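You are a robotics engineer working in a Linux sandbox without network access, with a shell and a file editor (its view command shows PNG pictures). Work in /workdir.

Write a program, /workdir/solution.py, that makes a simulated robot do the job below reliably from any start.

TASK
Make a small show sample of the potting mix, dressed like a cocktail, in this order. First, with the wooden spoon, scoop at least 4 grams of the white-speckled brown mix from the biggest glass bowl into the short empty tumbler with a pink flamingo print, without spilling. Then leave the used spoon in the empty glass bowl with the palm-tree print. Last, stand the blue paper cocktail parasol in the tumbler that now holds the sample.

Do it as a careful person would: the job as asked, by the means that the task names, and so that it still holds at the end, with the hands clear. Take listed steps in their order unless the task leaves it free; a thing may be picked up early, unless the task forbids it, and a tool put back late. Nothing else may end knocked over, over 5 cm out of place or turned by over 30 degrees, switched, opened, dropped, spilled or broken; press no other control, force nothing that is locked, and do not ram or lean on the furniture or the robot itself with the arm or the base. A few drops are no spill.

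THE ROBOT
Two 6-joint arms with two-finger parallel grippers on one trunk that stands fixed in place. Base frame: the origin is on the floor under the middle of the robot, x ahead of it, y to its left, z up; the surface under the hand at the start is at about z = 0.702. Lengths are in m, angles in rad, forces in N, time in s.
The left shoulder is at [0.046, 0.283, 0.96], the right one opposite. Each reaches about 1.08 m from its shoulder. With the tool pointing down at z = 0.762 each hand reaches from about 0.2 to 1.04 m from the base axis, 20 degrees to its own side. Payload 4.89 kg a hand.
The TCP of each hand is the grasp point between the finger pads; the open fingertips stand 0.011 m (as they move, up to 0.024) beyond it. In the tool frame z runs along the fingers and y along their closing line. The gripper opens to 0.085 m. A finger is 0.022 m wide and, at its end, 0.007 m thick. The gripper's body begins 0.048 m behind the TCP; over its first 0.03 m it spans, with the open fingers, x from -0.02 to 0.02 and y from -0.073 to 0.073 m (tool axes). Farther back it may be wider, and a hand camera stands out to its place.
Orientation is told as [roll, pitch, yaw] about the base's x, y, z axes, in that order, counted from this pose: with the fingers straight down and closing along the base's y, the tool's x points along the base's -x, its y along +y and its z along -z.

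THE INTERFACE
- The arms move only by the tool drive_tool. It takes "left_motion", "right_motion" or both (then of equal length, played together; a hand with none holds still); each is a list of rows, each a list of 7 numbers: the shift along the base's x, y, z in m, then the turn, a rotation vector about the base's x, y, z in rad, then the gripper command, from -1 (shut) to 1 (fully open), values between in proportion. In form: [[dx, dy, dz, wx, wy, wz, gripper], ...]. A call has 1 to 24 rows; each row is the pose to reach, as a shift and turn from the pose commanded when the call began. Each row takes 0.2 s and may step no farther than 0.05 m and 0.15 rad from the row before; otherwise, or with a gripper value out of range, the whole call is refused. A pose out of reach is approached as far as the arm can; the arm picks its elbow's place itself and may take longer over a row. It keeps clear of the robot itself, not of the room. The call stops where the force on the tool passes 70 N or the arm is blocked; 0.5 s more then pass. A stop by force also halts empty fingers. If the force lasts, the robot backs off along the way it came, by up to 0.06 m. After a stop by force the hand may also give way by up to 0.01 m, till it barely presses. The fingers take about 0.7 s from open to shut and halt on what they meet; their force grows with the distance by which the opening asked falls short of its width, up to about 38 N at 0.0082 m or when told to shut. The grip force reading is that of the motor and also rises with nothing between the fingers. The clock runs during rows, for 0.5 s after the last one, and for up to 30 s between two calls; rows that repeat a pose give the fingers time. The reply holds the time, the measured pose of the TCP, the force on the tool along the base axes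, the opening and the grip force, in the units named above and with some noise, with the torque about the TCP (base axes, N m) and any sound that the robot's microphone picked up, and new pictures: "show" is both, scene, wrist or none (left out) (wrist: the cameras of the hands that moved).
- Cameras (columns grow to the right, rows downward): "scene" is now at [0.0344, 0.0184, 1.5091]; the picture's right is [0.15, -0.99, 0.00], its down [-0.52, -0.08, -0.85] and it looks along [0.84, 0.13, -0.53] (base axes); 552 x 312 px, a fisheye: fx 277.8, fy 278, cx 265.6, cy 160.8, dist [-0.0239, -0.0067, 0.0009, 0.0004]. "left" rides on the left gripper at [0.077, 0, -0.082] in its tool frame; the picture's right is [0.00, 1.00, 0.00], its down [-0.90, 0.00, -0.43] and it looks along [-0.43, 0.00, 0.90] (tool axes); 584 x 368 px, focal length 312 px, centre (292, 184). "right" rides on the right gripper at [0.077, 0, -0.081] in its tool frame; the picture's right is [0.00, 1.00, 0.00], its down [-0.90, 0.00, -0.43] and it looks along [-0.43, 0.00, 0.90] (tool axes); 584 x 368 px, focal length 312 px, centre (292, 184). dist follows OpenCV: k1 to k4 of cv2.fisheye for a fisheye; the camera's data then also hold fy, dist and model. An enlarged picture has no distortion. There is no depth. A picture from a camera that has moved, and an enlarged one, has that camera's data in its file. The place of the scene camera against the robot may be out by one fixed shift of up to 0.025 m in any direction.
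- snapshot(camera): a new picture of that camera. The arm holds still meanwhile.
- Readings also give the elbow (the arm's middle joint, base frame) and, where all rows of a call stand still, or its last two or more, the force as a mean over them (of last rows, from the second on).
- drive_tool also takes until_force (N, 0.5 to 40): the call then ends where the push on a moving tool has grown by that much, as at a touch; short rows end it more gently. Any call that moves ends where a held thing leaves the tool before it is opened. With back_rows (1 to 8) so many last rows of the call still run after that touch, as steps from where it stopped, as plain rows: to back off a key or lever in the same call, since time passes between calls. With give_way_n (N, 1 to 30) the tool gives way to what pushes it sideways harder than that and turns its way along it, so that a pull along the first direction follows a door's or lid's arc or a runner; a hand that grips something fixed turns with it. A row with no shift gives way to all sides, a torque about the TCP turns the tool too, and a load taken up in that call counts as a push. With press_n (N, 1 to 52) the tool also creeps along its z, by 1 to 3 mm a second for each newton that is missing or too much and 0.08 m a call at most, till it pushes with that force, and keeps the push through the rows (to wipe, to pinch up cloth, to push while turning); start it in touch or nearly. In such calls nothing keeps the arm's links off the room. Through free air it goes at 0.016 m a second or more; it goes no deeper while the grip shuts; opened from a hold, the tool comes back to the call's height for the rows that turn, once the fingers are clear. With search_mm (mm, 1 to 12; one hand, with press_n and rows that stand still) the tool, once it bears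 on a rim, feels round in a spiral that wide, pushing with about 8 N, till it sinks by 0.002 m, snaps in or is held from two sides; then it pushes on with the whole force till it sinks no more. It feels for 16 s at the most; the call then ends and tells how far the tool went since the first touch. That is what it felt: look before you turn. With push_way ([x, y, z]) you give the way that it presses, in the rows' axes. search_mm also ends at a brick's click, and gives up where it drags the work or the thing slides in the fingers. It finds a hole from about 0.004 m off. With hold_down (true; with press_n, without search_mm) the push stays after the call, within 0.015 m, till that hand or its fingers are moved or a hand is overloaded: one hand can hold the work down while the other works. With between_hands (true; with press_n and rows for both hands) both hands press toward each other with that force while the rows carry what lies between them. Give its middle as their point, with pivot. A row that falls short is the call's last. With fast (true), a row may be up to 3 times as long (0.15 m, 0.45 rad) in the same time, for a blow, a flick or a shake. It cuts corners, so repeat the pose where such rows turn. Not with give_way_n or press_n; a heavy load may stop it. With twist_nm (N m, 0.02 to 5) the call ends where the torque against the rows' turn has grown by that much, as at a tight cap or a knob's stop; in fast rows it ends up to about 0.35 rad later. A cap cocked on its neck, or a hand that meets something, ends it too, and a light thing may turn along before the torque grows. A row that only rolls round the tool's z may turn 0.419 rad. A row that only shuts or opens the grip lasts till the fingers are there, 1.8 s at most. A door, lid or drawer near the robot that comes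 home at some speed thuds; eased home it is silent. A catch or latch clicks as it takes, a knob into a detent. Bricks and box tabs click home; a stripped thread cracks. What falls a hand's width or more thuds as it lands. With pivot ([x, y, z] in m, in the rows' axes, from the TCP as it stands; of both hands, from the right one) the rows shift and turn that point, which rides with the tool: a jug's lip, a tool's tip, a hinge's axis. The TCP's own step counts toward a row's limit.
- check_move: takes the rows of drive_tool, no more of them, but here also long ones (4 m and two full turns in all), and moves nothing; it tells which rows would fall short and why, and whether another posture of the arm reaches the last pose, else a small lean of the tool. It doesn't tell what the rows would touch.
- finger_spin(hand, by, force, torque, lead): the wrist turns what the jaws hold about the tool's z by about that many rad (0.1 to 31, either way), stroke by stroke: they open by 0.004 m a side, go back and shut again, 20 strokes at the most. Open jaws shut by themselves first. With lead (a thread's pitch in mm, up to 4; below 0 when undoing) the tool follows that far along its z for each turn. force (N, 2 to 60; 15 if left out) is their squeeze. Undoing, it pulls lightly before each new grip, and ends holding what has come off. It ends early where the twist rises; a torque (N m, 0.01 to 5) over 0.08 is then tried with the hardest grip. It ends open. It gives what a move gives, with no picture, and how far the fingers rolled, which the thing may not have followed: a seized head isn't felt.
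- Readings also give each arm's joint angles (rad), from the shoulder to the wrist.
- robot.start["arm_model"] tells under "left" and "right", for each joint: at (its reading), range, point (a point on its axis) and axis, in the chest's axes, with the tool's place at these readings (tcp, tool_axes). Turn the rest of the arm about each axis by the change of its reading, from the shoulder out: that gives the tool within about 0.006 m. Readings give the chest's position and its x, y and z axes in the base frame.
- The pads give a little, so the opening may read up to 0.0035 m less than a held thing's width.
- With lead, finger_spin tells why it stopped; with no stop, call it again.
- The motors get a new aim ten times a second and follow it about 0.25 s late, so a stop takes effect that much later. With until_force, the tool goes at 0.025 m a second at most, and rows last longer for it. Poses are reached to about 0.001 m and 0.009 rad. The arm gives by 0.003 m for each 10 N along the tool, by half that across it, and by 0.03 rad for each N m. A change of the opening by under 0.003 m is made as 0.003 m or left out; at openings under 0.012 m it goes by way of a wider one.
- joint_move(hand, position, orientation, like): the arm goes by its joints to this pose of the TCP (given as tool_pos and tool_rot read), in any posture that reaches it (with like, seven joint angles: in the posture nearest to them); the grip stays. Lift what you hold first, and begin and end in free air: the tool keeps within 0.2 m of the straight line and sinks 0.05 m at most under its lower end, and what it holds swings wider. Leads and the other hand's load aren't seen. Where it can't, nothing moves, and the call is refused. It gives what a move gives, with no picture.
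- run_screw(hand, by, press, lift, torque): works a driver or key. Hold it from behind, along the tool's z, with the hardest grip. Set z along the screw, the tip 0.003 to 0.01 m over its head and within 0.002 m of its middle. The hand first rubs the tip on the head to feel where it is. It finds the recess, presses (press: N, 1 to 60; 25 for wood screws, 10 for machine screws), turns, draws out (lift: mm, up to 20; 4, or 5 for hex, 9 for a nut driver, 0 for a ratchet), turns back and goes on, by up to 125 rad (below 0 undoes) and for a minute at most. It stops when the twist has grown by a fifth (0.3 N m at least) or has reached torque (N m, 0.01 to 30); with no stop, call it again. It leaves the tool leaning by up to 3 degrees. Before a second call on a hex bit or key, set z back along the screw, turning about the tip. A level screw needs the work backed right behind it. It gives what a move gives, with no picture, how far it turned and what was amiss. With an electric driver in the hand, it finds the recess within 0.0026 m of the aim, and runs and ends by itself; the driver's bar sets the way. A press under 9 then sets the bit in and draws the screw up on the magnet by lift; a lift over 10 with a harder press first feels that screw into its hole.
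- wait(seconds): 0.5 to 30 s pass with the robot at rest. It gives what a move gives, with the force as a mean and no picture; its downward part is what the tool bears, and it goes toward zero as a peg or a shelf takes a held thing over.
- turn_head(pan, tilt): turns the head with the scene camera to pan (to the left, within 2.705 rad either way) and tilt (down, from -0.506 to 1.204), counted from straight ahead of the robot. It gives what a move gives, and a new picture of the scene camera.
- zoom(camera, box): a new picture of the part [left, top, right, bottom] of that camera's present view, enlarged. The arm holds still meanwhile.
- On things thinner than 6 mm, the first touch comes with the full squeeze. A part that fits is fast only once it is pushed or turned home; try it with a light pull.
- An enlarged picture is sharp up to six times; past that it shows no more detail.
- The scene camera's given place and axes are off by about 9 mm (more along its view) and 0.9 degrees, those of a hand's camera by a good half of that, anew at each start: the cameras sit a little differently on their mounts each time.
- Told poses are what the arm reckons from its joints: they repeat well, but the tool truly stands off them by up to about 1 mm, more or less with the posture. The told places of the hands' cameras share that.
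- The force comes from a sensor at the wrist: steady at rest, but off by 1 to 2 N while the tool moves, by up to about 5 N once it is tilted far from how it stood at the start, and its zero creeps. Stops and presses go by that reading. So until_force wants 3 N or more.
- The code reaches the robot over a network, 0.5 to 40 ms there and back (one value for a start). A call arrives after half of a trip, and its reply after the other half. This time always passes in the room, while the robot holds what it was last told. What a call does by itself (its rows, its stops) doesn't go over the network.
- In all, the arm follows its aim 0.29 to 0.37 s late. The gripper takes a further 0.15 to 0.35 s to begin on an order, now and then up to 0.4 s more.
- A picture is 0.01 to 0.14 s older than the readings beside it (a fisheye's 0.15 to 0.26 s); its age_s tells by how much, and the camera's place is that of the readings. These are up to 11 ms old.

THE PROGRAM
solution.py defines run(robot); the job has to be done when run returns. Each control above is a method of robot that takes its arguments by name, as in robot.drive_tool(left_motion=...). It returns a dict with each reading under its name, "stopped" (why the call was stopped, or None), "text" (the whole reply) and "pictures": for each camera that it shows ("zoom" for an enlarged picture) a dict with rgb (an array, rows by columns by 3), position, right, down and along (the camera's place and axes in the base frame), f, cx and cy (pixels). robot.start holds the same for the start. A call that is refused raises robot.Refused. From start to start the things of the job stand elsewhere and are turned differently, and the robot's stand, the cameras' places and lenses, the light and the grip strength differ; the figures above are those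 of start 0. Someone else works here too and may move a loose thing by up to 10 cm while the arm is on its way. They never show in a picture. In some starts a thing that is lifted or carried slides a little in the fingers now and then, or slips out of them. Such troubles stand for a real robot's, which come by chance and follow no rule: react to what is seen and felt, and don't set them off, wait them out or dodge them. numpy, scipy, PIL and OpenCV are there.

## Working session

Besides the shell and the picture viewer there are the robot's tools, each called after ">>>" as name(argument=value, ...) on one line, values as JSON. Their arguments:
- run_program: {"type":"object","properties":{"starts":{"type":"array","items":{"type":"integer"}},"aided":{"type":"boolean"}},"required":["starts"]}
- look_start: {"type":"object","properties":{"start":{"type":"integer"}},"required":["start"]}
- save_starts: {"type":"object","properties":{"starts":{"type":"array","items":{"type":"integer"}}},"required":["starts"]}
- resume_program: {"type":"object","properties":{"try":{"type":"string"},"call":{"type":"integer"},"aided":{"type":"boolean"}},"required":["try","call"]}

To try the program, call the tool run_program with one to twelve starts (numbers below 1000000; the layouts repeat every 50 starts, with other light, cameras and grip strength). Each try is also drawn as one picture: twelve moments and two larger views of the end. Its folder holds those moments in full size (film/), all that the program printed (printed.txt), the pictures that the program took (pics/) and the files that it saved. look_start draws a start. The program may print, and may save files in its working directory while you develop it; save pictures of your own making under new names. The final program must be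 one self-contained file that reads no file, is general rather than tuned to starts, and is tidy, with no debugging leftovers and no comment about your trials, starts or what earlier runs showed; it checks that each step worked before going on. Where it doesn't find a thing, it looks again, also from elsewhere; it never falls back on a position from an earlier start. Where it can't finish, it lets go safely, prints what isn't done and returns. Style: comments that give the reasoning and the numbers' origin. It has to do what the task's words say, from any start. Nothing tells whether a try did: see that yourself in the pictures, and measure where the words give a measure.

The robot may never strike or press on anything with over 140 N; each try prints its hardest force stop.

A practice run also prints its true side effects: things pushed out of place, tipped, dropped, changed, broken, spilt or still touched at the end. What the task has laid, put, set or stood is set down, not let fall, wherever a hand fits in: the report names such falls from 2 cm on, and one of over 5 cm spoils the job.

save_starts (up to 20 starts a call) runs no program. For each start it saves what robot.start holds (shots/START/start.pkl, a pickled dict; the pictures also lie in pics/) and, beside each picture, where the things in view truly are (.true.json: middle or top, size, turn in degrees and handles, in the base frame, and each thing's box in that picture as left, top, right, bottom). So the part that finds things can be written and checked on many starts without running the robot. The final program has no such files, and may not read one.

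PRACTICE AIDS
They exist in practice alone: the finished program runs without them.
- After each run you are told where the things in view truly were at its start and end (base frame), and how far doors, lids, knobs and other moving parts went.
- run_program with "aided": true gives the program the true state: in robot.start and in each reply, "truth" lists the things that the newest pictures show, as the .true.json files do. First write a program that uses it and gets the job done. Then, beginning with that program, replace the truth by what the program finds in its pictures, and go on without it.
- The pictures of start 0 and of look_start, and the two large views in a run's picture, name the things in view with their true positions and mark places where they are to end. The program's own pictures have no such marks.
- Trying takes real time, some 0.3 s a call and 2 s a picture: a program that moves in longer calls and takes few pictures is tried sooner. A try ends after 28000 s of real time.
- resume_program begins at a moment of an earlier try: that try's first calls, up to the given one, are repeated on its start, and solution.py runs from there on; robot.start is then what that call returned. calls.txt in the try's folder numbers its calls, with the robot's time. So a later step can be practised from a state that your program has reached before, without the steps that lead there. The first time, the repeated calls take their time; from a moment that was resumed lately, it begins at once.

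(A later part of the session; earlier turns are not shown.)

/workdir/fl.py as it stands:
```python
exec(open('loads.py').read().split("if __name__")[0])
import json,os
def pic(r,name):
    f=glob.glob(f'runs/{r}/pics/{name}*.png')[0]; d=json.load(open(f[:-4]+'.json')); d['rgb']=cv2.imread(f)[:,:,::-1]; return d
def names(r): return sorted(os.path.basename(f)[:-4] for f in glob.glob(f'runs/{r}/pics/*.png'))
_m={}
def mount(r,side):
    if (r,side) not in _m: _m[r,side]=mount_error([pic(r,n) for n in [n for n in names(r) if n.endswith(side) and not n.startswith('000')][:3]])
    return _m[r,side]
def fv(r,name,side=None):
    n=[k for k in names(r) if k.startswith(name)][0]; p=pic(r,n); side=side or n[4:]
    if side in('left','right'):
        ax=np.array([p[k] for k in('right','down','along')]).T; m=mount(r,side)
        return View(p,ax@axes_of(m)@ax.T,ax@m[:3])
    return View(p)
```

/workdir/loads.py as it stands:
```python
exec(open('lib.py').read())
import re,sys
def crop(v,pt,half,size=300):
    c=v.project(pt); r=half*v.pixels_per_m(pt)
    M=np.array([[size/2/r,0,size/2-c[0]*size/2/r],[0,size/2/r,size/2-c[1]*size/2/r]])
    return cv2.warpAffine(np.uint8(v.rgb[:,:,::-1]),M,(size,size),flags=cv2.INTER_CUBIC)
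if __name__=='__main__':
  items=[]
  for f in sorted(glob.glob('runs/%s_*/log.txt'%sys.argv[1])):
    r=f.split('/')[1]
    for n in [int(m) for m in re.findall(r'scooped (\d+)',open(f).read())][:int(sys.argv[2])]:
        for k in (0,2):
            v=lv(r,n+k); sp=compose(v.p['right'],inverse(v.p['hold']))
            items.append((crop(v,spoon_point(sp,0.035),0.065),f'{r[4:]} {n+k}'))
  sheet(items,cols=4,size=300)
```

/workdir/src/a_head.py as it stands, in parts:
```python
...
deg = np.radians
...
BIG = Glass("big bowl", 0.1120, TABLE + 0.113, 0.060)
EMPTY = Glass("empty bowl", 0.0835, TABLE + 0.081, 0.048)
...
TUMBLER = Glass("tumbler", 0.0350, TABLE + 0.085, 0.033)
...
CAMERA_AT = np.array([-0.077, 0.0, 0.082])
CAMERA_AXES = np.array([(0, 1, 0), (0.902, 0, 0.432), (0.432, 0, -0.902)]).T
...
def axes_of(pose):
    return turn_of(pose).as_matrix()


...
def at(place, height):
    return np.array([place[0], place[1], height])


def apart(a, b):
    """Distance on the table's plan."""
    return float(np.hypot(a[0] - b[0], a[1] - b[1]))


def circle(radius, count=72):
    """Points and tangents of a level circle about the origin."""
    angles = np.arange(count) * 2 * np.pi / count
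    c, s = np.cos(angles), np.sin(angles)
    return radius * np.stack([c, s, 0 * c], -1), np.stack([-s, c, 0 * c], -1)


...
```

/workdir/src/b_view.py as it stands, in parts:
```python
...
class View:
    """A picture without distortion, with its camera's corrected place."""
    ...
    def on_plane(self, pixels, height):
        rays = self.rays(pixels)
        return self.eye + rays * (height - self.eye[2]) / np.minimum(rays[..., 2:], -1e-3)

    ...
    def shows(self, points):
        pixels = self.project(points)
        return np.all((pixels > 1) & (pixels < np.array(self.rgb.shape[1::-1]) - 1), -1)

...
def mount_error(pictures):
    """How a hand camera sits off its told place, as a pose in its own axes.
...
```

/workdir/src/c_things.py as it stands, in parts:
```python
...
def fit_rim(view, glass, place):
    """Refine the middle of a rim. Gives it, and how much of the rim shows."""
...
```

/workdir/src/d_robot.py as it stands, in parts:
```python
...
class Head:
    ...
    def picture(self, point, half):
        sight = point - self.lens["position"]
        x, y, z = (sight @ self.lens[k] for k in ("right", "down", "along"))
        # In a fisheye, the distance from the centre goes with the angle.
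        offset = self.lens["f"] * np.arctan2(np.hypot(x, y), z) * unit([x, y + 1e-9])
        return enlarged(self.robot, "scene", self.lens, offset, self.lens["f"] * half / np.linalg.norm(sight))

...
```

View /workdir/view/a.png

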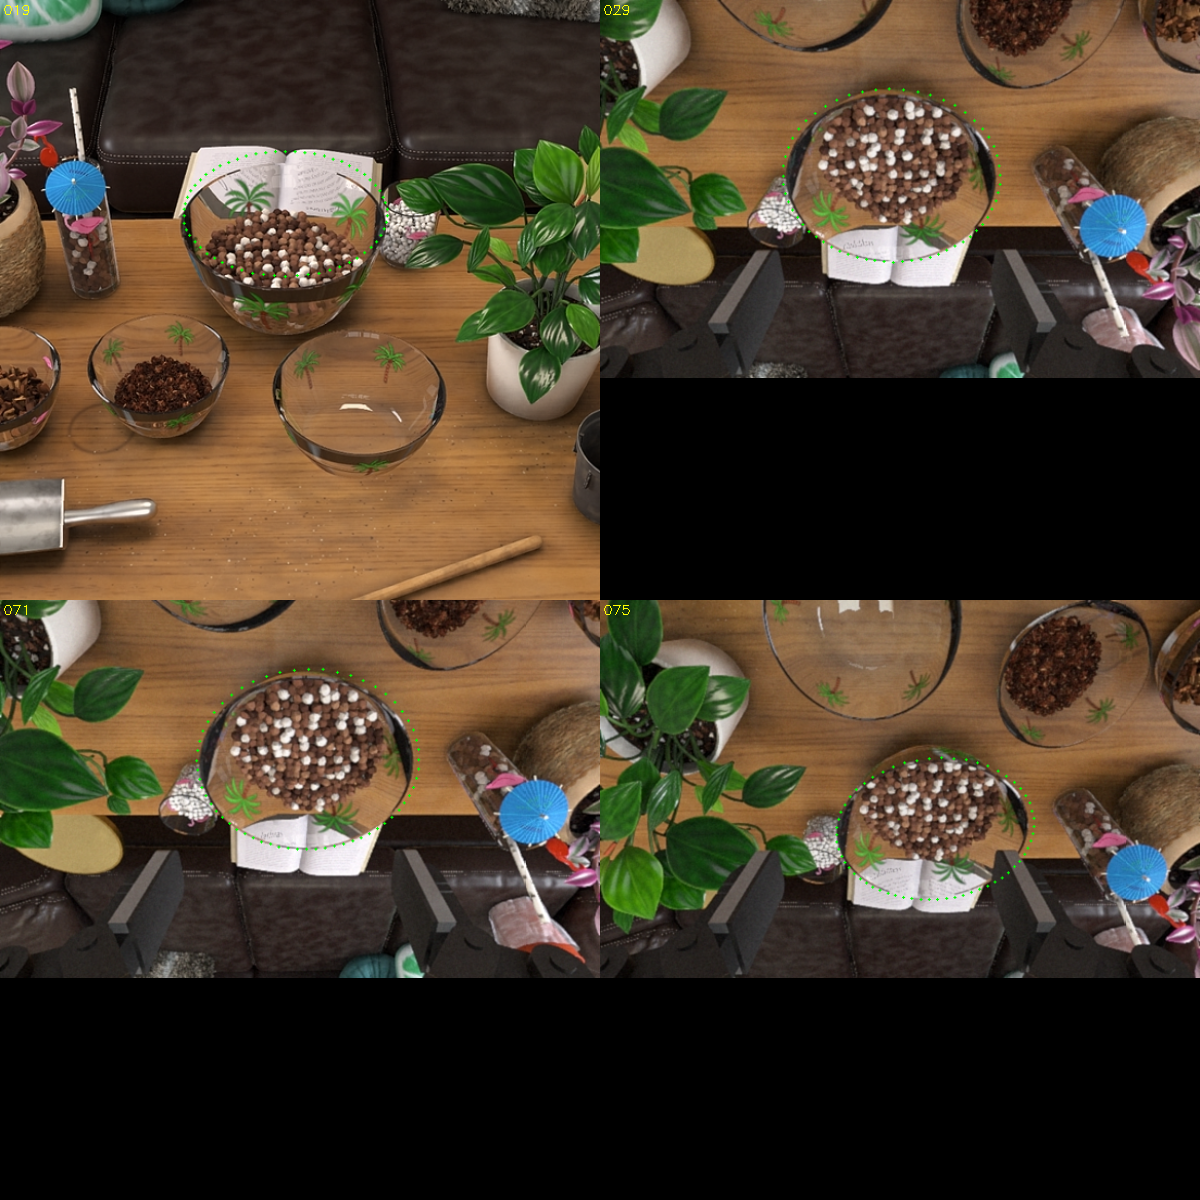

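```bash
cd /workdir && cat > t16.py <<'EOF'
exec(open('fl.py').read())
from multiprocessing import Pool
def prof(v,g,T):
    out=[]
    for k in np.arange(0.92,1.06,0.01):
        p,q=fit_rim(v,g._replace(radius=g.radius*k),T); out.append((q,k))
    return '%.2f/%.2f@%.2f'%(fit_rim(v,g,T)[1],*max(out))
def dev(r):
    L=open(f'runs/{r}/log.txt').read(); m=re.search(r'mount right (\[.*?\])',L)[1]; s=''
    for n in range(3,8):
        v=lv(r,n)
        if v.p['cam']!='right' or 'glassware' not in v.p['stack']: continue
        c=v.on_plane(v.centre,0.79)
        g,name=min(((TUMBLER,TN),(EMPTY,MN),(BIG,BN)),key=lambda a:apart(v.p['truth'][a[1]]['centre'],c))
        s+=' %s %s'%(g.name[:3],prof(v,g,at(v.p['truth'][name]['centre'],g.rim)))
    return r+' '+m+s
rs=[f.split('/')[1] for f in sorted(glob.glob('runs/04[456]_*/log.txt'))]
with Pool(4) as P:
    for l in P.map(dev,rs): print(l)
r='057_start29'
for n,g,T in (('022',TUMBLER,(.305,.066)),('026',EMPTY,(.675,-.075)),('029',BIG,(.9,-.005))): print(n,prof(fv(r,n),g,at(T,g.rim)))
EOF
nproc; python3 t16.py
```

```text
2
044_start10 [-5  4 -9] tum 0.53/0.54@0.99 emp 0.55/0.68@0.97 big 0.45/0.60@0.97
044_start11 [-1  0 -5] tum 0.53/0.53@1.00 emp 0.64/0.67@0.99 big 0.55/0.60@0.98
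044_start13 [3 2 0] tum 0.52/0.53@0.99 emp 0.61/0.64@0.99 big 0.52/0.61@0.98
044_start14 [ 5  2 -1] tum 0.60/0.60@1.00 emp 0.61/0.64@0.99 big 0.56/0.62@0.99
044_start2 [-4  0  0] tum 0.62/0.63@0.99 emp 0.60/0.63@0.99 big 0.48/0.53@0.99
044_start54 [2 1 3] tum 0.57/0.57@0.99 emp 0.63/0.64@0.99 big 0.45/0.47@0.99
044_start56 [ 4 -7 -1] tum 0.60/0.61@0.98 emp 0.62/0.64@0.99 big 0.50/0.56@0.99
044_start62 [-4  3 -1] tum 0.60/0.60@0.99 emp 0.63/0.65@0.99 big 0.60/0.62@0.99
044_start7 [-8 -2  6] tum 0.66/0.66@0.99 emp 0.63/0.64@0.99 big 0.48/0.50@0.98
044_start8 [4 5 4] tum 0.61/0.61@1.00 emp 0.63/0.64@0.99 big 0.58/0.60@0.99
045_start11 [-1  0 -5] tum 0.52/0.52@1.00 emp 0.65/0.68@0.99 big 0.54/0.60@0.98
045_start14 [ 5  2 -1] tum 0.60/0.60@1.00 emp 0.61/0.64@0.99 big 0.57/0.62@0.99
045_start57 [ 1 -2  6] tum 0.65/0.65@0.99 emp 0.64/0.64@1.00 big 0.53/0.53@1.00
045_start58 [ 2 -3  4] tum 0.59/0.59@1.00 emp 0.63/0.64@0.99 big 0.57/0.58@0.99
045_start62 [-4  3 -1] tum 0.60/0.60@1.00 emp 0.63/0.65@0.99 big 0.59/0.61@0.99
045_start65 [ 2  0 14] tum 0.55/0.55@1.00 emp 0.61/0.62@0.99 big 0.50/0.50@0.99
045_start66 [0 1 9] tum 0.62/0.62@1.00 emp 0.65/0.67@0.99 big 0.57/0.59@0.99
045_start69 [-3 -3 -9] tum 0.62/0.65@0.97 emp 0.54/0.69@0.97 big 0.38/0.63@0.97
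046_start101 [ 2 -2 -3] tum 0.64/0.65@0.99 emp 0.67/0.67@1.00 big 0.59/0.59@1.00
046_start102 [ 2  6 13] tum 0.66/0.66@0.99 emp 0.64/0.64@0.99 big 0.52/0.56@0.99
046_start103 [ 0 -4  1] tum 0.62/0.62@0.99 emp 0.69/0.72@0.99 big 0.58/0.61@0.99
046_start104 [-2 -7 -7] tum 0.63/0.63@0.99 emp 0.65/0.65@1.00 big 0.54/0.54@1.00
046_start105 [ 5  1 11] tum 0.57/0.57@1.01 emp 0.62/0.64@0.99 big 0.53/0.54@0.99
046_start109 [ 0 -6 -2] tum 0.66/0.66@0.99 emp 0.64/0.66@0.99 big 0.55/0.57@0.99
046_start110 [ 0  1 -5] tum 0.63/0.63@1.00 emp 0.69/0.72@0.99 big 0.55/0.60@0.98
046_start113 [-3  3  3] tum 0.56/0.56@1.00 emp 0.69/0.70@0.99 big 0.58/0.61@0.99
022 0.51/0.58@0.96
026 0.40/0.62@0.96
029 0.33/0.56@0.96
```

```bash
cd /workdir && cat > t17.py <<'EOF'
exec(open('fl.py').read())
edges = [((-0.010, 0.0440, -0.0098), (-0.010, 0.0490, -0.0098), (0, 0, -1)),
             ((-0.007, 0.0425, -0.011), (0.007, 0.0425, -0.011), (0, -1, 0)),
             ((0.011, 0.0425, -0.005), (0.011, 0.0425, 0.015), (0, -1, 0))]
sides = [(1, 1, 1), (1, -1, 1)]
points = np.vstack([np.linspace(a, b, 8) * s for a, b, _ in edges for s in sides])
items=[]
for r in ('057_start29','045_start69','046_start113'):
    P=[pic(r,n) for n in [n for n in names(r) if n.endswith('right') and not n.startswith('000')][:3]]
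    e=mount_error(P); print(r,mm(e[:3]),np.degrees(e[3:]),P[0]['f'],P[0]['cx'],P[0]['cy'])
    rgb=np.float32([p['rgb'] for p in P]); warm=((rgb[...,0]-rgb[...,2])/(rgb[...,0]+rgb[...,2]+60)).max(0); warm=np.minimum(warm,np.median(warm))
    loc=((points-CAMERA_AT)@CAMERA_AXES-e[:3])@axes_of(e); px=np.array([P[0]['cx'],P[0]['cy']])+P[0]['f']*loc[:,:2]/loc[:,2:]
    for base in (np.uint8(P[0]['rgb'][:,:,::-1]),np.uint8(np.clip(warm/warm.max(),0,1)*255)[...,None].repeat(3,2)):
        im=cv2.resize(base,None,fx=2,fy=2,interpolation=cv2.INTER_CUBIC)
        for u in px*2: cv2.circle(im,(int(u[0]),int(u[1])),1,(0,255,0),-1)
        items.append(im[420:,:])
cv2.imwrite('view/a.png',np.vstack([items[0],items[1],items[2],items[4]]))
EOF
python3 t17.py
```

```text
057_start29 [ 5.1 -2.2 -8.7] [0.201 0.    0.   ] 311.6 292.0 184.0
045_start69 [-2.6 -2.9 -9.1] [-0.401  0.     0.   ] 311.6 292.0 184.0
046_start113 [-2.9  3.3  2.8] [0. 0. 0.] 311.6 292.0 184.0
```

View /workdir/view/a.png

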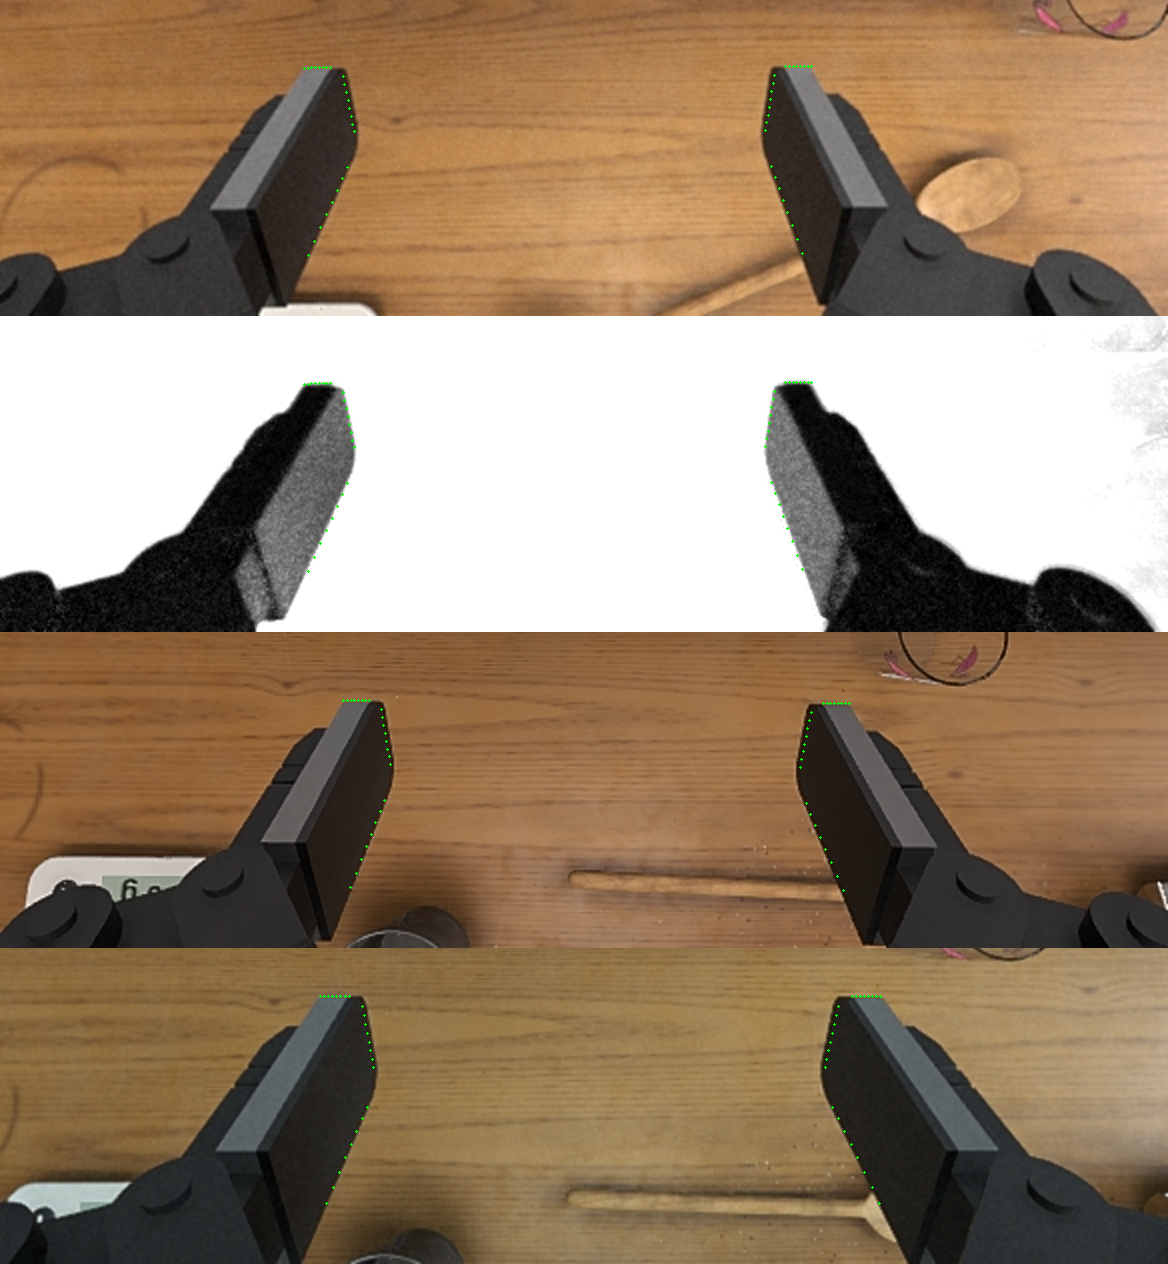

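```bash
cd /workdir && cat > t18.py <<'EOF'
exec(open('fl.py').read())
from scipy.optimize import minimize
def analyse(r,side,truth):
    N=[n for n in names(r) if n.endswith(side) and not n.startswith('000')]
    cal=[pic(r,n) for n in N[:3]]; P=[pic(r,n) for n in N[3:12]]
    res=[]
    for k in (0.94,0.96,0.98,1.0,1.02):
        m=mount_error([dict(p,f=p['f']*k) for p in cal])
        V=[]
        for p in P:
            ax=np.array([p[a] for a in('right','down','along')]).T; V.append((View(dict(p,f=p['f']*k)),ax,np.array(p['position'])))
        def sc(x):
            e=m+np.r_[0,0,0,0,x]; e[:3]+=0.105*np.array([-x[0],x[1],0]); t=[]
            for v,ax,eye in V:
                v.axes=ax@axes_of(e); v.eye=eye+ax@e[:3]
                for g,c in truth:
                    pts,tan=circle(g.radius*0.992); pts=pts+at(c,g.rim)
                    if v.shows(pts).mean()>0.9: t.append(v.edges(pts,tan,0.0025).mean())
            return np.mean(t)
        best=max((sc(np.array([a,b])),a,b) for a in deg(np.arange(-1.2,1.3,0.2)) for b in deg(np.arange(-1.2,1.3,0.2)))
        res.append('%.2f: z%+.0f q%.2f'%(k,m[2]*1000,best[0]))
    print(r,side,' | '.join(res),flush=True)
analyse('057_start29','right',[(TUMBLER,(.305,.066)),(EMPTY,(.675,-.075)),(BIG,(.9,-.005))])
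for r in ('045_start69','044_start10','046_start102','046_start104'):
    t=lv(r,7).p['truth']; analyse(r,'right',[(g,t[n]['centre']) for g,n in ((TUMBLER,TN),(EMPTY,MN),(BIG,BN))])
EOF
python3 t18.py; for r in 057_start29 045_start69 046_start102 046_start104; do python3 -c "
import json,glob
for n in ('000_right','000_left','000_scene'):
    d=json.load(open('runs/$r/pics/'+n+'.json')); print('$r',n,{k:v for k,v in d.items() if k not in ('position','right','down','along')})"; done
```

```text
057_start29 right 0.94: z-1 q0.57 | 0.96: z-4 q0.50 | 0.98: z-6 q0.41 | 1.00: z-9 q0.35 | 1.02: z-11 q0.29
045_start69 right 0.94: z-2 q0.53 | 0.96: z-4 q0.57 | 0.98: z-7 q0.56 | 1.00: z-9 q0.48 | 1.02: z-12 q0.37
044_start10 right 0.94: z-1 q0.48 | 0.96: z-4 q0.52 | 0.98: z-6 q0.52 | 1.00: z-9 q0.46 | 1.02: z-11 q0.38
046_start102 right 0.94: z+19 q0.36 | 0.96: z+17 q0.43 | 0.98: z+15 q0.52 | 1.00: z+13 q0.56 | 1.02: z+11 q0.52
046_start104 right 0.94: z+0 q0.39 | 0.96: z-2 q0.47 | 0.98: z-4 q0.54 | 1.00: z-7 q0.55 | 1.02: z-9 q0.49
057_start29 000_right {'f': 311.6, 'cx': 292.0, 'cy': 184.0, 'age_s': 0.021}
057_start29 000_left {'f': 311.6, 'cx': 292.0, 'cy': 184.0, 'age_s': 0.019}
057_start29 000_scene {'f': 277.8, 'cx': 265.6, 'cy': 160.8, 'fy': 278.0, 'dist': [-0.0239, -0.0067, 0.0009, 0.0004], 'model': 'fisheye', 'age_s': 0.21}
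045_start69 000_right {'f': 311.6, 'cx': 292.0, 'cy': 184.0, 'age_s': 0.038}
045_start69 000_left {'f': 311.6, 'cx': 292.0, 'cy': 184.0, 'age_s': 0.03}
045_start69 000_scene {'f': 277.8, 'cx': 265.6, 'cy': 160.8, 'fy': 278.0, 'dist': [-0.0239, -0.0067, 0.0009, 0.0004], 'model': 'fisheye', 'age_s': 0.229}
046_start102 000_right {'f': 311.6, 'cx': 292.0, 'cy': 184.0, 'age_s': 0.042}
046_start102 000_left {'f': 311.6, 'cx': 292.0, 'cy': 184.0, 'age_s': 0.02}
046_start102 000_scene {'f': 277.8, 'cx': 265.6, 'cy': 160.8, 'fy': 278.0, 'dist': [-0.0239, -0.0067, 0.0009, 0.0004], 'model': 'fisheye', 'age_s': 0.188}
046_start104 000_right {'f': 311.6, 'cx': 292.0, 'cy': 184.0, 'age_s': 0.123}
046_start104 000_left {'f': 311.6, 'cx': 292.0, 'cy': 184.0, 'age_s': 0.097}
046_start104 000_scene {'f': 277.8, 'cx': 265.6, 'cy': 160.8, 'fy': 278.0, 'dist': [-0.0239, -0.0067, 0.0009, 0.0004], 'model': 'fisheye', 'age_s': 0.212}
```

```bash
cd /workdir && grep -H " head " runs/03[23]*/log.txt runs/04[456]*/log.txt | sed 's/runs.//; s/.log.txt//' | awk -F'[][]' '{print $2}' | awk '{printf "%d,%d,%d (%.0f)  ", $1,$2,$3, 0.66*$1-0.75*$3}'; echo; cat > t19.py <<'EOF'
exec(open('fl.py').read())
r='057_start25'; N=names(r); print(N[-42:]); print(mm(mount(r,'right')[:3]))
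E=np.array([.675,-.125,0])
R=[n for n in N if n.endswith('right')]
v=fv(r,R[5]); print(max((fit_rim(v,EMPTY._replace(radius=EMPTY.radius*k),E)[1],k) for k in np.arange(.92,1.06,.01)))
EOF
python3 t19.py; awk '$2>185 && $2<260' runs/057_start25/calls.txt | tr '\n' ';'
```

```text
-27,-2,22 (-34)  -22,14,20 (-30)  -9,4,16 (-18)  7,15,4 (2)  -8,12,12 (-14)  -9,1,9 (-13)  9,-8,3 (4)  -1,9,0 (-1)  -21,15,21 (-30)  -9,4,16 (-18)  3,-1,11 (-6)  -3,12,26 (-21)  -22,1,26 (-34)  -16,-8,13 (-20)  -16,3,26 (-30)  -25,-4,9 (-23)  -1,9,12 (-10)  5,14,0 (3)  4,-1,11 (-6)  -15,12,5 (-14)  10,-10,-1 (7)  11,11,18 (-6)  4,5,-3 (5)  -2,-4,6 (-6)  2,22,0 (1)  2,3,4 (-2)  5,14,-1 (4)  -15,12,5 (-14)  16,-2,2 (9)  14,-4,2 (8)  -2,-5,3 (-4)  -7,6,12 (-14)  -7,-4,10 (-12)  6,14,5 (0)  23,-22,3 (13)  10,-6,11 (-2)  -15,5,-1 (-9)  9,-4,-6 (10)  -5,3,-1 (-3)  -19,16,0 (-13)  -16,-5,5 (-14)  -4,-5,5 (-6)  
['126_zoom', '128_zoom', '135_zoom', '136_zoom', '141_right', '144_right', '151_zoom', '153_zoom', '155_zoom', '158_zoom', '160_zoom', '162_zoom', '167_zoom', '169_zoom', '176_right', '179_right', '182_zoom', '183_zoom', '186_right', '189_right', '192_right', '196_right', '199_right', '202_right', '206_right', '209_right', '211_zoom', '212_zoom', '215_right', '218_right', '222_right', '226_right', '230_right', '235_left', '239_right', '244_right', '248_right', '251_right', '255_left', '259_right', '264_right', '268_left']
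[ 3.2 -3.3 -5.8]
(0.6312401303531845, np.float64(0.9900000000000001))
142 187.4 s drive_tool;143 187.4 s zoom;144 189.8 s drive_tool;145 189.8 s zoom;146 193.8 s drive_tool;147 195.6 s drive_tool;148 197.0 s drive_tool;149 197.0 s check_move;150 199.6 s drive_tool;151 199.6 s snapshot;152 200.1 s check_move;153 201.5 s drive_tool;154 201.6 s snapshot;155 204.9 s drive_tool;156 204.9 s zoom;157 204.9 s zoom;158 205.9 s check_move;159 209.2 s drive_tool;160 209.2 s snapshot;161 209.7 s check_move;162 211.1 s drive_tool;163 211.1 s snapshot;164 211.3 s check_move;165 215.6 s drive_tool;166 215.6 s snapshot;167 216.0 s check_move;168 218.6 s drive_tool;169 218.6 s snapshot;170 219.0 s check_move;171 220.4 s drive_tool;172 220.4 s snapshot;173 222.2 s check_move;174 224.2 s drive_tool;175 224.2 s snapshot;176 224.7 s check_move;177 227.5 s drive_tool;178 227.5 s snapshot;179 228.0 s check_move;180 229.4 s drive_tool;181 229.5 s snapshot;182 232.5 s drive_tool;183 232.6 s zoom;184 232.6 s zoom;185 234.0 s check_move;186 237.2 s drive_tool;187 237.2 s snapshot;188 237.7 s check_move;189 239.1 s drive_tool;190 239.2 s snapshot;191 239.4 s check_move;192 242.1 s drive_tool;193 242.1 s snapshot;194 243.2 s check_move;195 243.3 s check_move;196 247.5 s drive_tool;197 247.5 s snapshot;198 249.7 s drive_tool;199 251.0 s check_move;200 254.6 s drive_tool;201 254.6 s snapshot;202 258.3 s drive_tool;203 259.7 s check_move;
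```

View /workdir/runs/057_start25/film.png

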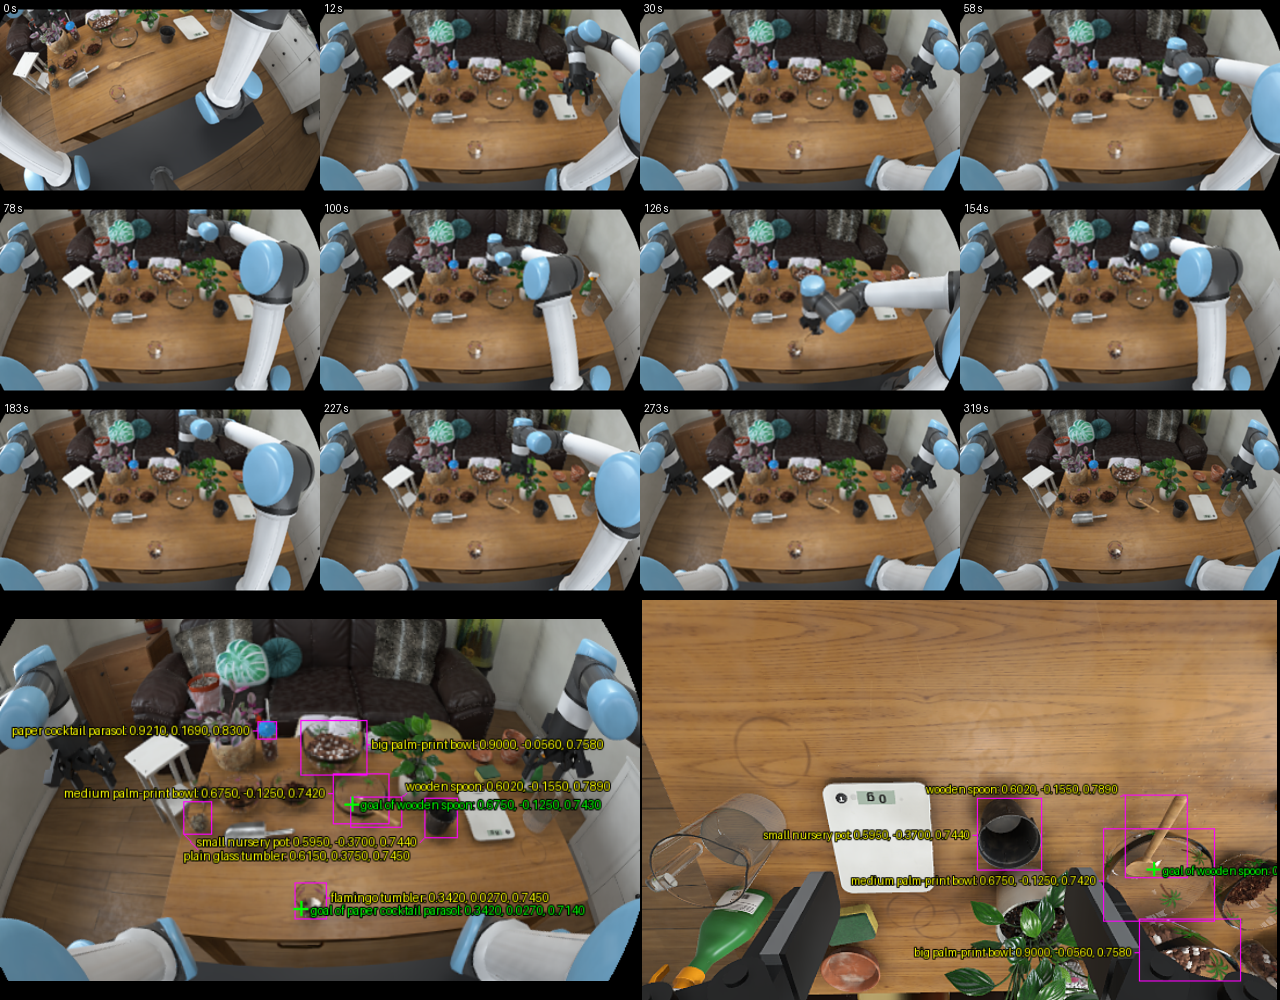

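```bash
cd /workdir && ls && wc -l src/* && cat src/a_head.py src/b_view.py
```

```text
base.py
ed.py
ex1.py
ex10.py
ex10h.py
ex11.py
ex12.py
ex13.py
ex14.py
ex2.py
ex3.py
ex4.py
ex5.py
ex6.py
ex7.py
ex8.py
ex8h.py
ex9.py
exp_drop.py
exp_drop2.py
exp_lie.py
exp_par.py
exp_rec.py
final_v1.py
final_v2.py
fl.py
kin.py
lib.py
loads.py
mk.sh
mont.py
pics
rep.py
runs
shots
sm.py
solution.py
src
src_bak1
src_bak2
src_bak3
src_bak4
start0
t.py
t10.py
t11.py
t12.py
t13.py
t14.py
t15.py
t16.py
t17.py
t18.py
t19.py
t2.py
t3.py
t4.py
t5.py
t6.py
t7.py
t8.py
t9.py
tab.py
view
  147 src/a_head.py
  163 src/b_view.py
  250 src/c_things.py
  248 src/d_robot.py
  569 src/e_job.py
   80 src/z_dev.py
 1457 total
"""Scoop a sample of potting mix into the flamingo tumbler, leave the spoon in
the empty palm-tree bowl, and stand the paper parasol in the tumbler.

The right hand works the spoon and the left hand the parasol. Things are found
by fitting their outlines to pictures. A hand camera measures them first; the
head camera is then matched to those measurements and watches the work, since
things may be moved meanwhile and held things may slide or slip.

Lengths are in m and angles in rad. Sizes of things were measured in
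pictures; sizes of the gripper come from the robot's description.
"""
import itertools
from collections import namedtuple
from contextlib import suppress
from functools import cached_property

import cv2
import numpy as np
from scipy.interpolate import PchipInterpolator
from scipy.optimize import least_squares
from scipy.spatial.transform import Rotation

deg = np.radians
UP = np.array([0.0, 0.0, 1.0])
TABLE = 0.702

# Glassware: the radius of the rim's middle line, the rim's height, and the
# radius of the floor, which lies 0.009 above the table in all of them.
Glass = namedtuple("Glass", "name radius rim floor")
BIG = Glass("big bowl", 0.1120, TABLE + 0.113, 0.060)
EMPTY = Glass("empty bowl", 0.0835, TABLE + 0.081, 0.048)
SMALL = Glass("small bowl", 0.0705, TABLE + 0.073, 0.040)
TUMBLER = Glass("tumbler", 0.0350, TABLE + 0.085, 0.033)
FLOOR = TABLE + 0.009
MIX = TABLE + 0.063           # the surface of the mix in the big bowl
GRAIN = 0.011                 # a grain's diameter

SPOON_LENGTH = 0.299
SPOON_HEAD = (0.0425, 0.024)  # half axes of its oval head
NECK = 0.13                   # from the tip, enough to take in head and neck
HANDLE = 0.006                # half the handle's thickness

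CANOPY = 0.0314               # radius of the parasol's paper
KNOB = 0.004                  # thickness of the knob on top of it
APEX = 0.0113                 # the paper's peak, above the plane of its edge
STICK_TIP = 0.082             # below that plane

# A hand's axes: z runs up the fingers, y along their closing line, and x away
# from the camera. At zero angles they are the base's axes.
OPEN = 0.085
AJAR = 0.028                  # enough to pass over the spoon's handle
FINGERTIP = 0.024             # beyond the TCP, when nearly shut
CAMERA_AT = np.array([-0.077, 0.0, 0.082])
CAMERA_AXES = np.array([(0, 1, 0), (0.902, 0, 0.432), (0.432, 0, -0.902)]).T


class GiveUp(Exception):
    """The job can't go on safely."""


class Slipped(Exception):
    """The held thing has left the fingers."""


# ---------------------------------------------------------------- geometry

# A pose is (x, y, z, heading, pitch, roll); a positive pitch dips its x axis.

def pose_of(place=(0, 0, 0), heading=0.0, pitch=0.0, roll=0.0):
    return np.array([*place, heading, pitch, roll], float)


def turn_of(pose):
    return Rotation.from_euler("ZYX", pose[..., 3:])


def axes_of(pose):
    return turn_of(pose).as_matrix()


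def compose(pose, step):
    """The pose that step, given in the axes of pose, leads to."""
    angles = (turn_of(pose) * turn_of(step)).as_euler("ZYX")
    return np.concatenate([pose[..., :3] + turn_of(pose).apply(step[..., :3]), angles], -1)


def inverse(pose):
    back = turn_of(pose).inv()
    return np.concatenate([-back.apply(pose[..., :3]), back.as_euler("ZYX")], -1)


def raised(pose, by):
    return pose + pose_of(by * UP)


def unit(v):
    v = np.asarray(v, float)
    return v / np.linalg.norm(v, axis=-1, keepdims=True)


def level(heading):
    """The horizontal unit vector with this heading."""
    return np.array([np.cos(heading), np.sin(heading), 0.0])


def at(place, height):
    return np.array([place[0], place[1], height])


def apart(a, b):
    """Distance on the table's plan."""
    return float(np.hypot(a[0] - b[0], a[1] - b[1]))


def circle(radius, count=72):
    """Points and tangents of a level circle about the origin."""
    angles = np.arange(count) * 2 * np.pi / count
    c, s = np.cos(angles), np.sin(angles)
    return radius * np.stack([c, s, 0 * c], -1), np.stack([-s, c, 0 * c], -1)


def square(half, cell):
    """A grid of points on a level square about the origin."""
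    x, y = np.meshgrid(*[np.arange(-half, half + cell / 2, cell)] * 2)
    return np.dstack([x, y, 0 * x])


def disc(radius):
    points = square(radius, radius / 50)
    return points[np.linalg.norm(points, axis=-1) < radius]


def climb(score, start, steps, halvings=3):
    """Pattern search for the best score; score takes many guesses at once."""
    best, steps = np.array(start, float), np.array(steps, float)
    moves = np.array(list(itertools.product(*[(0, -1, 1) if s else (0,) for s in steps])))
    for _ in range(halvings + 1):
        for _ in range(8):
            scores = score(best + moves * steps)
            pick = int(np.argmax(scores))
            best = best + moves[pick] * steps
            if pick == 0:
                break
        steps = steps / 2
    return best, float(scores[pick])


# ---------------------------------------------------------------- pictures

def blur(image, sigma):
    return cv2.GaussianBlur(image, (0, 0), sigma)


def lookup(image, pixels, outside=0.0):
    """Image values at pixel places; pixel centres lie at half numbers."""
    flat = np.float32(pixels).reshape(-1, 2) - 0.5
    padded = np.pad(flat, ((0, -len(flat) % 1024), (0, 0))).reshape(-1, 1024, 2)
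    values = cv2.remap(image, padded, None, cv2.INTER_LINEAR,
                       borderMode=cv2.BORDER_CONSTANT, borderValue=(outside,) * 4)
    values = values.reshape((-1,) + image.shape[2:])[:len(flat)]
    return values.reshape(pixels.shape[:-1] + image.shape[2:])


def edge_field(rgb, scale):
    """Direction of the edges at a scale in pixels, as cos and sin of twice the
    gradient's angle. Glass shows dark or bright with the light, so polarity is
    dropped; steps under about 15 % (wood grain, noise) count for little."""
    sigma = max(0.7, 0.3 * scale)
    smooth = blur(np.log(rgb + 12.0), sigma)
    gy, gx = np.gradient(smooth * sigma, axis=(0, 1))
    xx, yy, xy = (gx * gx).mean(2), (gy * gy).mean(2), (gx * gy).mean(2)
    field = np.dstack([xx - yy, 2 * xy]) / (xx + yy + 0.045 ** 2)[..., None]
    return blur(np.float32(field), max(0.6, 0.6 * scale))


class View:
    """A picture without distortion, with its camera's corrected place."""

    def __init__(self, picture, turn=np.eye(3), shift=0.0):
        self.rgb = np.float32(picture["rgb"])
        self.axes = turn @ np.array([picture[k] for k in ("right", "down", "along")]).T
        self.eye = np.array(picture["position"]) + shift
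        self.focal = picture["f"]
        self.centre = np.array([picture["cx"], picture["cy"]])
        self.fields = {}

    def project(self, points):
        local = (points - self.eye) @ self.axes
        return self.centre + self.focal * local[..., :2] / np.maximum(local[..., 2:], 1e-3)

    def rays(self, pixels):
        flat = (np.asarray(pixels, float) - self.centre) / self.focal
        return unit(np.concatenate([flat, np.ones_like(flat[..., :1])], -1) @ self.axes.T)

    def on_plane(self, pixels, height):
        rays = self.rays(pixels)
        return self.eye + rays * (height - self.eye[2]) / np.minimum(rays[..., 2:], -1e-3)

    def pixels_per_m(self, point):
        return self.focal / max((point - self.eye) @ self.axes[:, 2], 0.02)

    def shows(self, points):
        pixels = self.project(points)
        return np.all((pixels > 1) & (pixels < np.array(self.rgb.shape[1::-1]) - 1), -1)

    @cached_property
    def masks(self):
        """Pixels by colour, from log ratios that shadows don't change. Wood,
        glare and all, has red/green at 0.7 of green/blue; what its pixels show
        beyond that is the camera's colour cast, and is taken off."""
        r, g, b = np.moveaxis(np.log(blur(self.rgb, 0.7) + 8.0), -1, 0)
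        rg, gb = r - g, g - b
        red = rg - 0.7 * gb
        red -= np.median(np.append(red[(abs(gb - 0.45) < 0.15) & (abs(red) < 0.15)], 0))
        masks = dict(wood=(abs(red) < 0.1) & (gb > 0.1),
                     brown=(red > 0.1) & (gb > 0.03),
                     pink=(red > 0.2) & (gb < 0.03),
                     green=(red < -0.25) & (gb > 0.15),
                     blue=(rg < -0.42) & (gb < -0.22),  # the arms' caps reach -0.37
                     white=(abs(rg) < 0.15) & (abs(gb) < 0.15) & (g > np.median(g) + 0.2))
        return {name: np.float32(mask) for name, mask in masks.items()}

    def has(self, colour, points):
        """For each point, whether the picture shows this colour at its place."""
        return lookup(self.masks[colour], self.project(points))

    def edges(self, points, tangents, scale):
        """How well an edge runs along each tangent at each point, up to 1."""
        size = scale * self.pixels_per_m(points.reshape(-1, 3).mean(0))
        octave = round(2 * np.log2(max(size, 1.0))) / 2
        if octave not in self.fields:
            self.fields[octave] = edge_field(self.rgb, 2 ** octave)
        pixels = self.project(points)
        u, v = np.moveaxis(self.project(points + 1e-3 * tangents) - pixels, -1, 0)
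        field = lookup(self.fields[octave], pixels)
        return (field[..., 0] * (v * v - u * u) - field[..., 1] * 2 * u * v) / (u * u + v * v + 1e-9)


def scan(view, middle, half, shapes, count):
    """Slide flat outlines (points, tangents) over a level plane. Gives the best
    separate matches as (place, index of the outline)."""
    cell = 0.002
    reach = int(max(np.abs(points[:, :2]).max() for points, _ in shapes) / cell) + 2
    grid = middle + square(half + reach * cell, cell)
    sigma = max(0.3, 0.4 * cell * view.pixels_per_m(middle))
    rgb = lookup(blur(view.rgb, sigma), view.project(grid))
    seen = cv2.erode(np.uint8(view.shows(grid)), np.ones((5, 5)))
    field = edge_field(rgb, 2.0) * seen[..., None]
    maps = []
    for points, tangents in shapes:
        cols, rows = np.rint(points[:, :2] / cell).astype(int).T + reach
        u, v = tangents[:, 0], tangents[:, 1]
        total = 0.0
        for k, weight in enumerate((v * v - u * u, -2 * u * v)):
            kernel = np.zeros((2 * reach + 1,) * 2, np.float32)
            np.add.at(kernel, (rows, cols), weight / len(points))
            total = total + cv2.filter2D(field[..., k], -1, kernel)
        maps.append(total[reach:-reach, reach:-reach])
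    best, which = np.max(maps, 0), np.argmax(maps, 0)
    rows, cols = np.nonzero(best == cv2.dilate(best, np.ones((13, 13))))
    order = np.argsort(-best[rows, cols])[:count]
    return [(grid[r + reach, c + reach], which[r, c]) for r, c in zip(rows[order], cols[order])]


def mount_error(pictures):
    """How a hand camera sits off its told place, as a pose in its own axes.
    The open fingers are the one thing in view whose place is known exactly.
    They are grey and the table is orange, so the most orange value of each
    pixel over several pictures leaves their silhouette."""
    rgb = np.float32([p["rgb"] for p in pictures])
    warm = ((rgb[..., 0] - rgb[..., 2]) / (rgb[..., 0] + rgb[..., 2] + 60)).max(0)
    warm = np.minimum(warm, np.median(warm))
    # Three edges of each pad (0.022 wide, 0.007 thick, ending 0.011 beyond the
    # TCP, its corners rounded off by 0.001), each with its outward direction.
    edges = [((-0.010, 0.0440, -0.0098), (-0.010, 0.0490, -0.0098), (0, 0, -1)),
             ((-0.007, 0.0425, -0.011), (0.007, 0.0425, -0.011), (0, -1, 0)),
             ((0.011, 0.0425, -0.005), (0.011, 0.0425, 0.015), (0, -1, 0))]
    sides = [(1, 1, 1), (1, -1, 1)]
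    points = np.vstack([np.linspace(a, b, 8) * s for a, b, _ in edges for s in sides])
    outward = np.vstack([np.tile(n, (8, 1)) * s for _, _, n in edges for s in sides])
    focal, centre = pictures[0]["f"], np.array([pictures[0]["cx"], pictures[0]["cy"]])

    def contrast(guesses, image, gap):
        def shade(hand_points):
            local = ((hand_points - CAMERA_AT) @ CAMERA_AXES - guesses[:, None, :3]) @ axes_of(guesses)
            return lookup(image, centre + focal * local[..., :2] / local[..., 2:]).mean(1)
        return shade(points + gap * outward) - shade(points - gap * outward)

    error = pose_of()
    for sigma, gap, roll in ((8, 0.003, 0), (3, 0.001, 0), (1.2, 0.0004, 0.004)):
        image = blur(warm, sigma)
        error, _ = climb(lambda g: contrast(g, image, gap), error, [gap, gap, gap, roll, 0, 0])
    return error


def head_error(eye, seen, measured):
    """The (turn, shift) of the head camera that puts the seen points' rays
    through the measured points, and whether that explains them all."""
    def misfit(x):
        offsets = measured - eye - x[3:]
        rays = Rotation.from_rotvec(x[:3]).apply(unit(seen - eye))
        misses = offsets - rays * np.linalg.norm(offsets, axis=1, keepdims=True)
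        # Each term in units of its usual size: 1 mm for a measurement, and the
        # robot's stated errors for the camera's axes and place.
        return np.r_[misses.ravel() / 0.001, x[:3] / deg(0.9), x[3:] / 0.017]

    fit = least_squares(misfit, np.zeros(6))
    return (Rotation.from_rotvec(fit.x[:3]).as_matrix(), fit.x[3:]), np.abs(fit.fun).max() < 3.5
```

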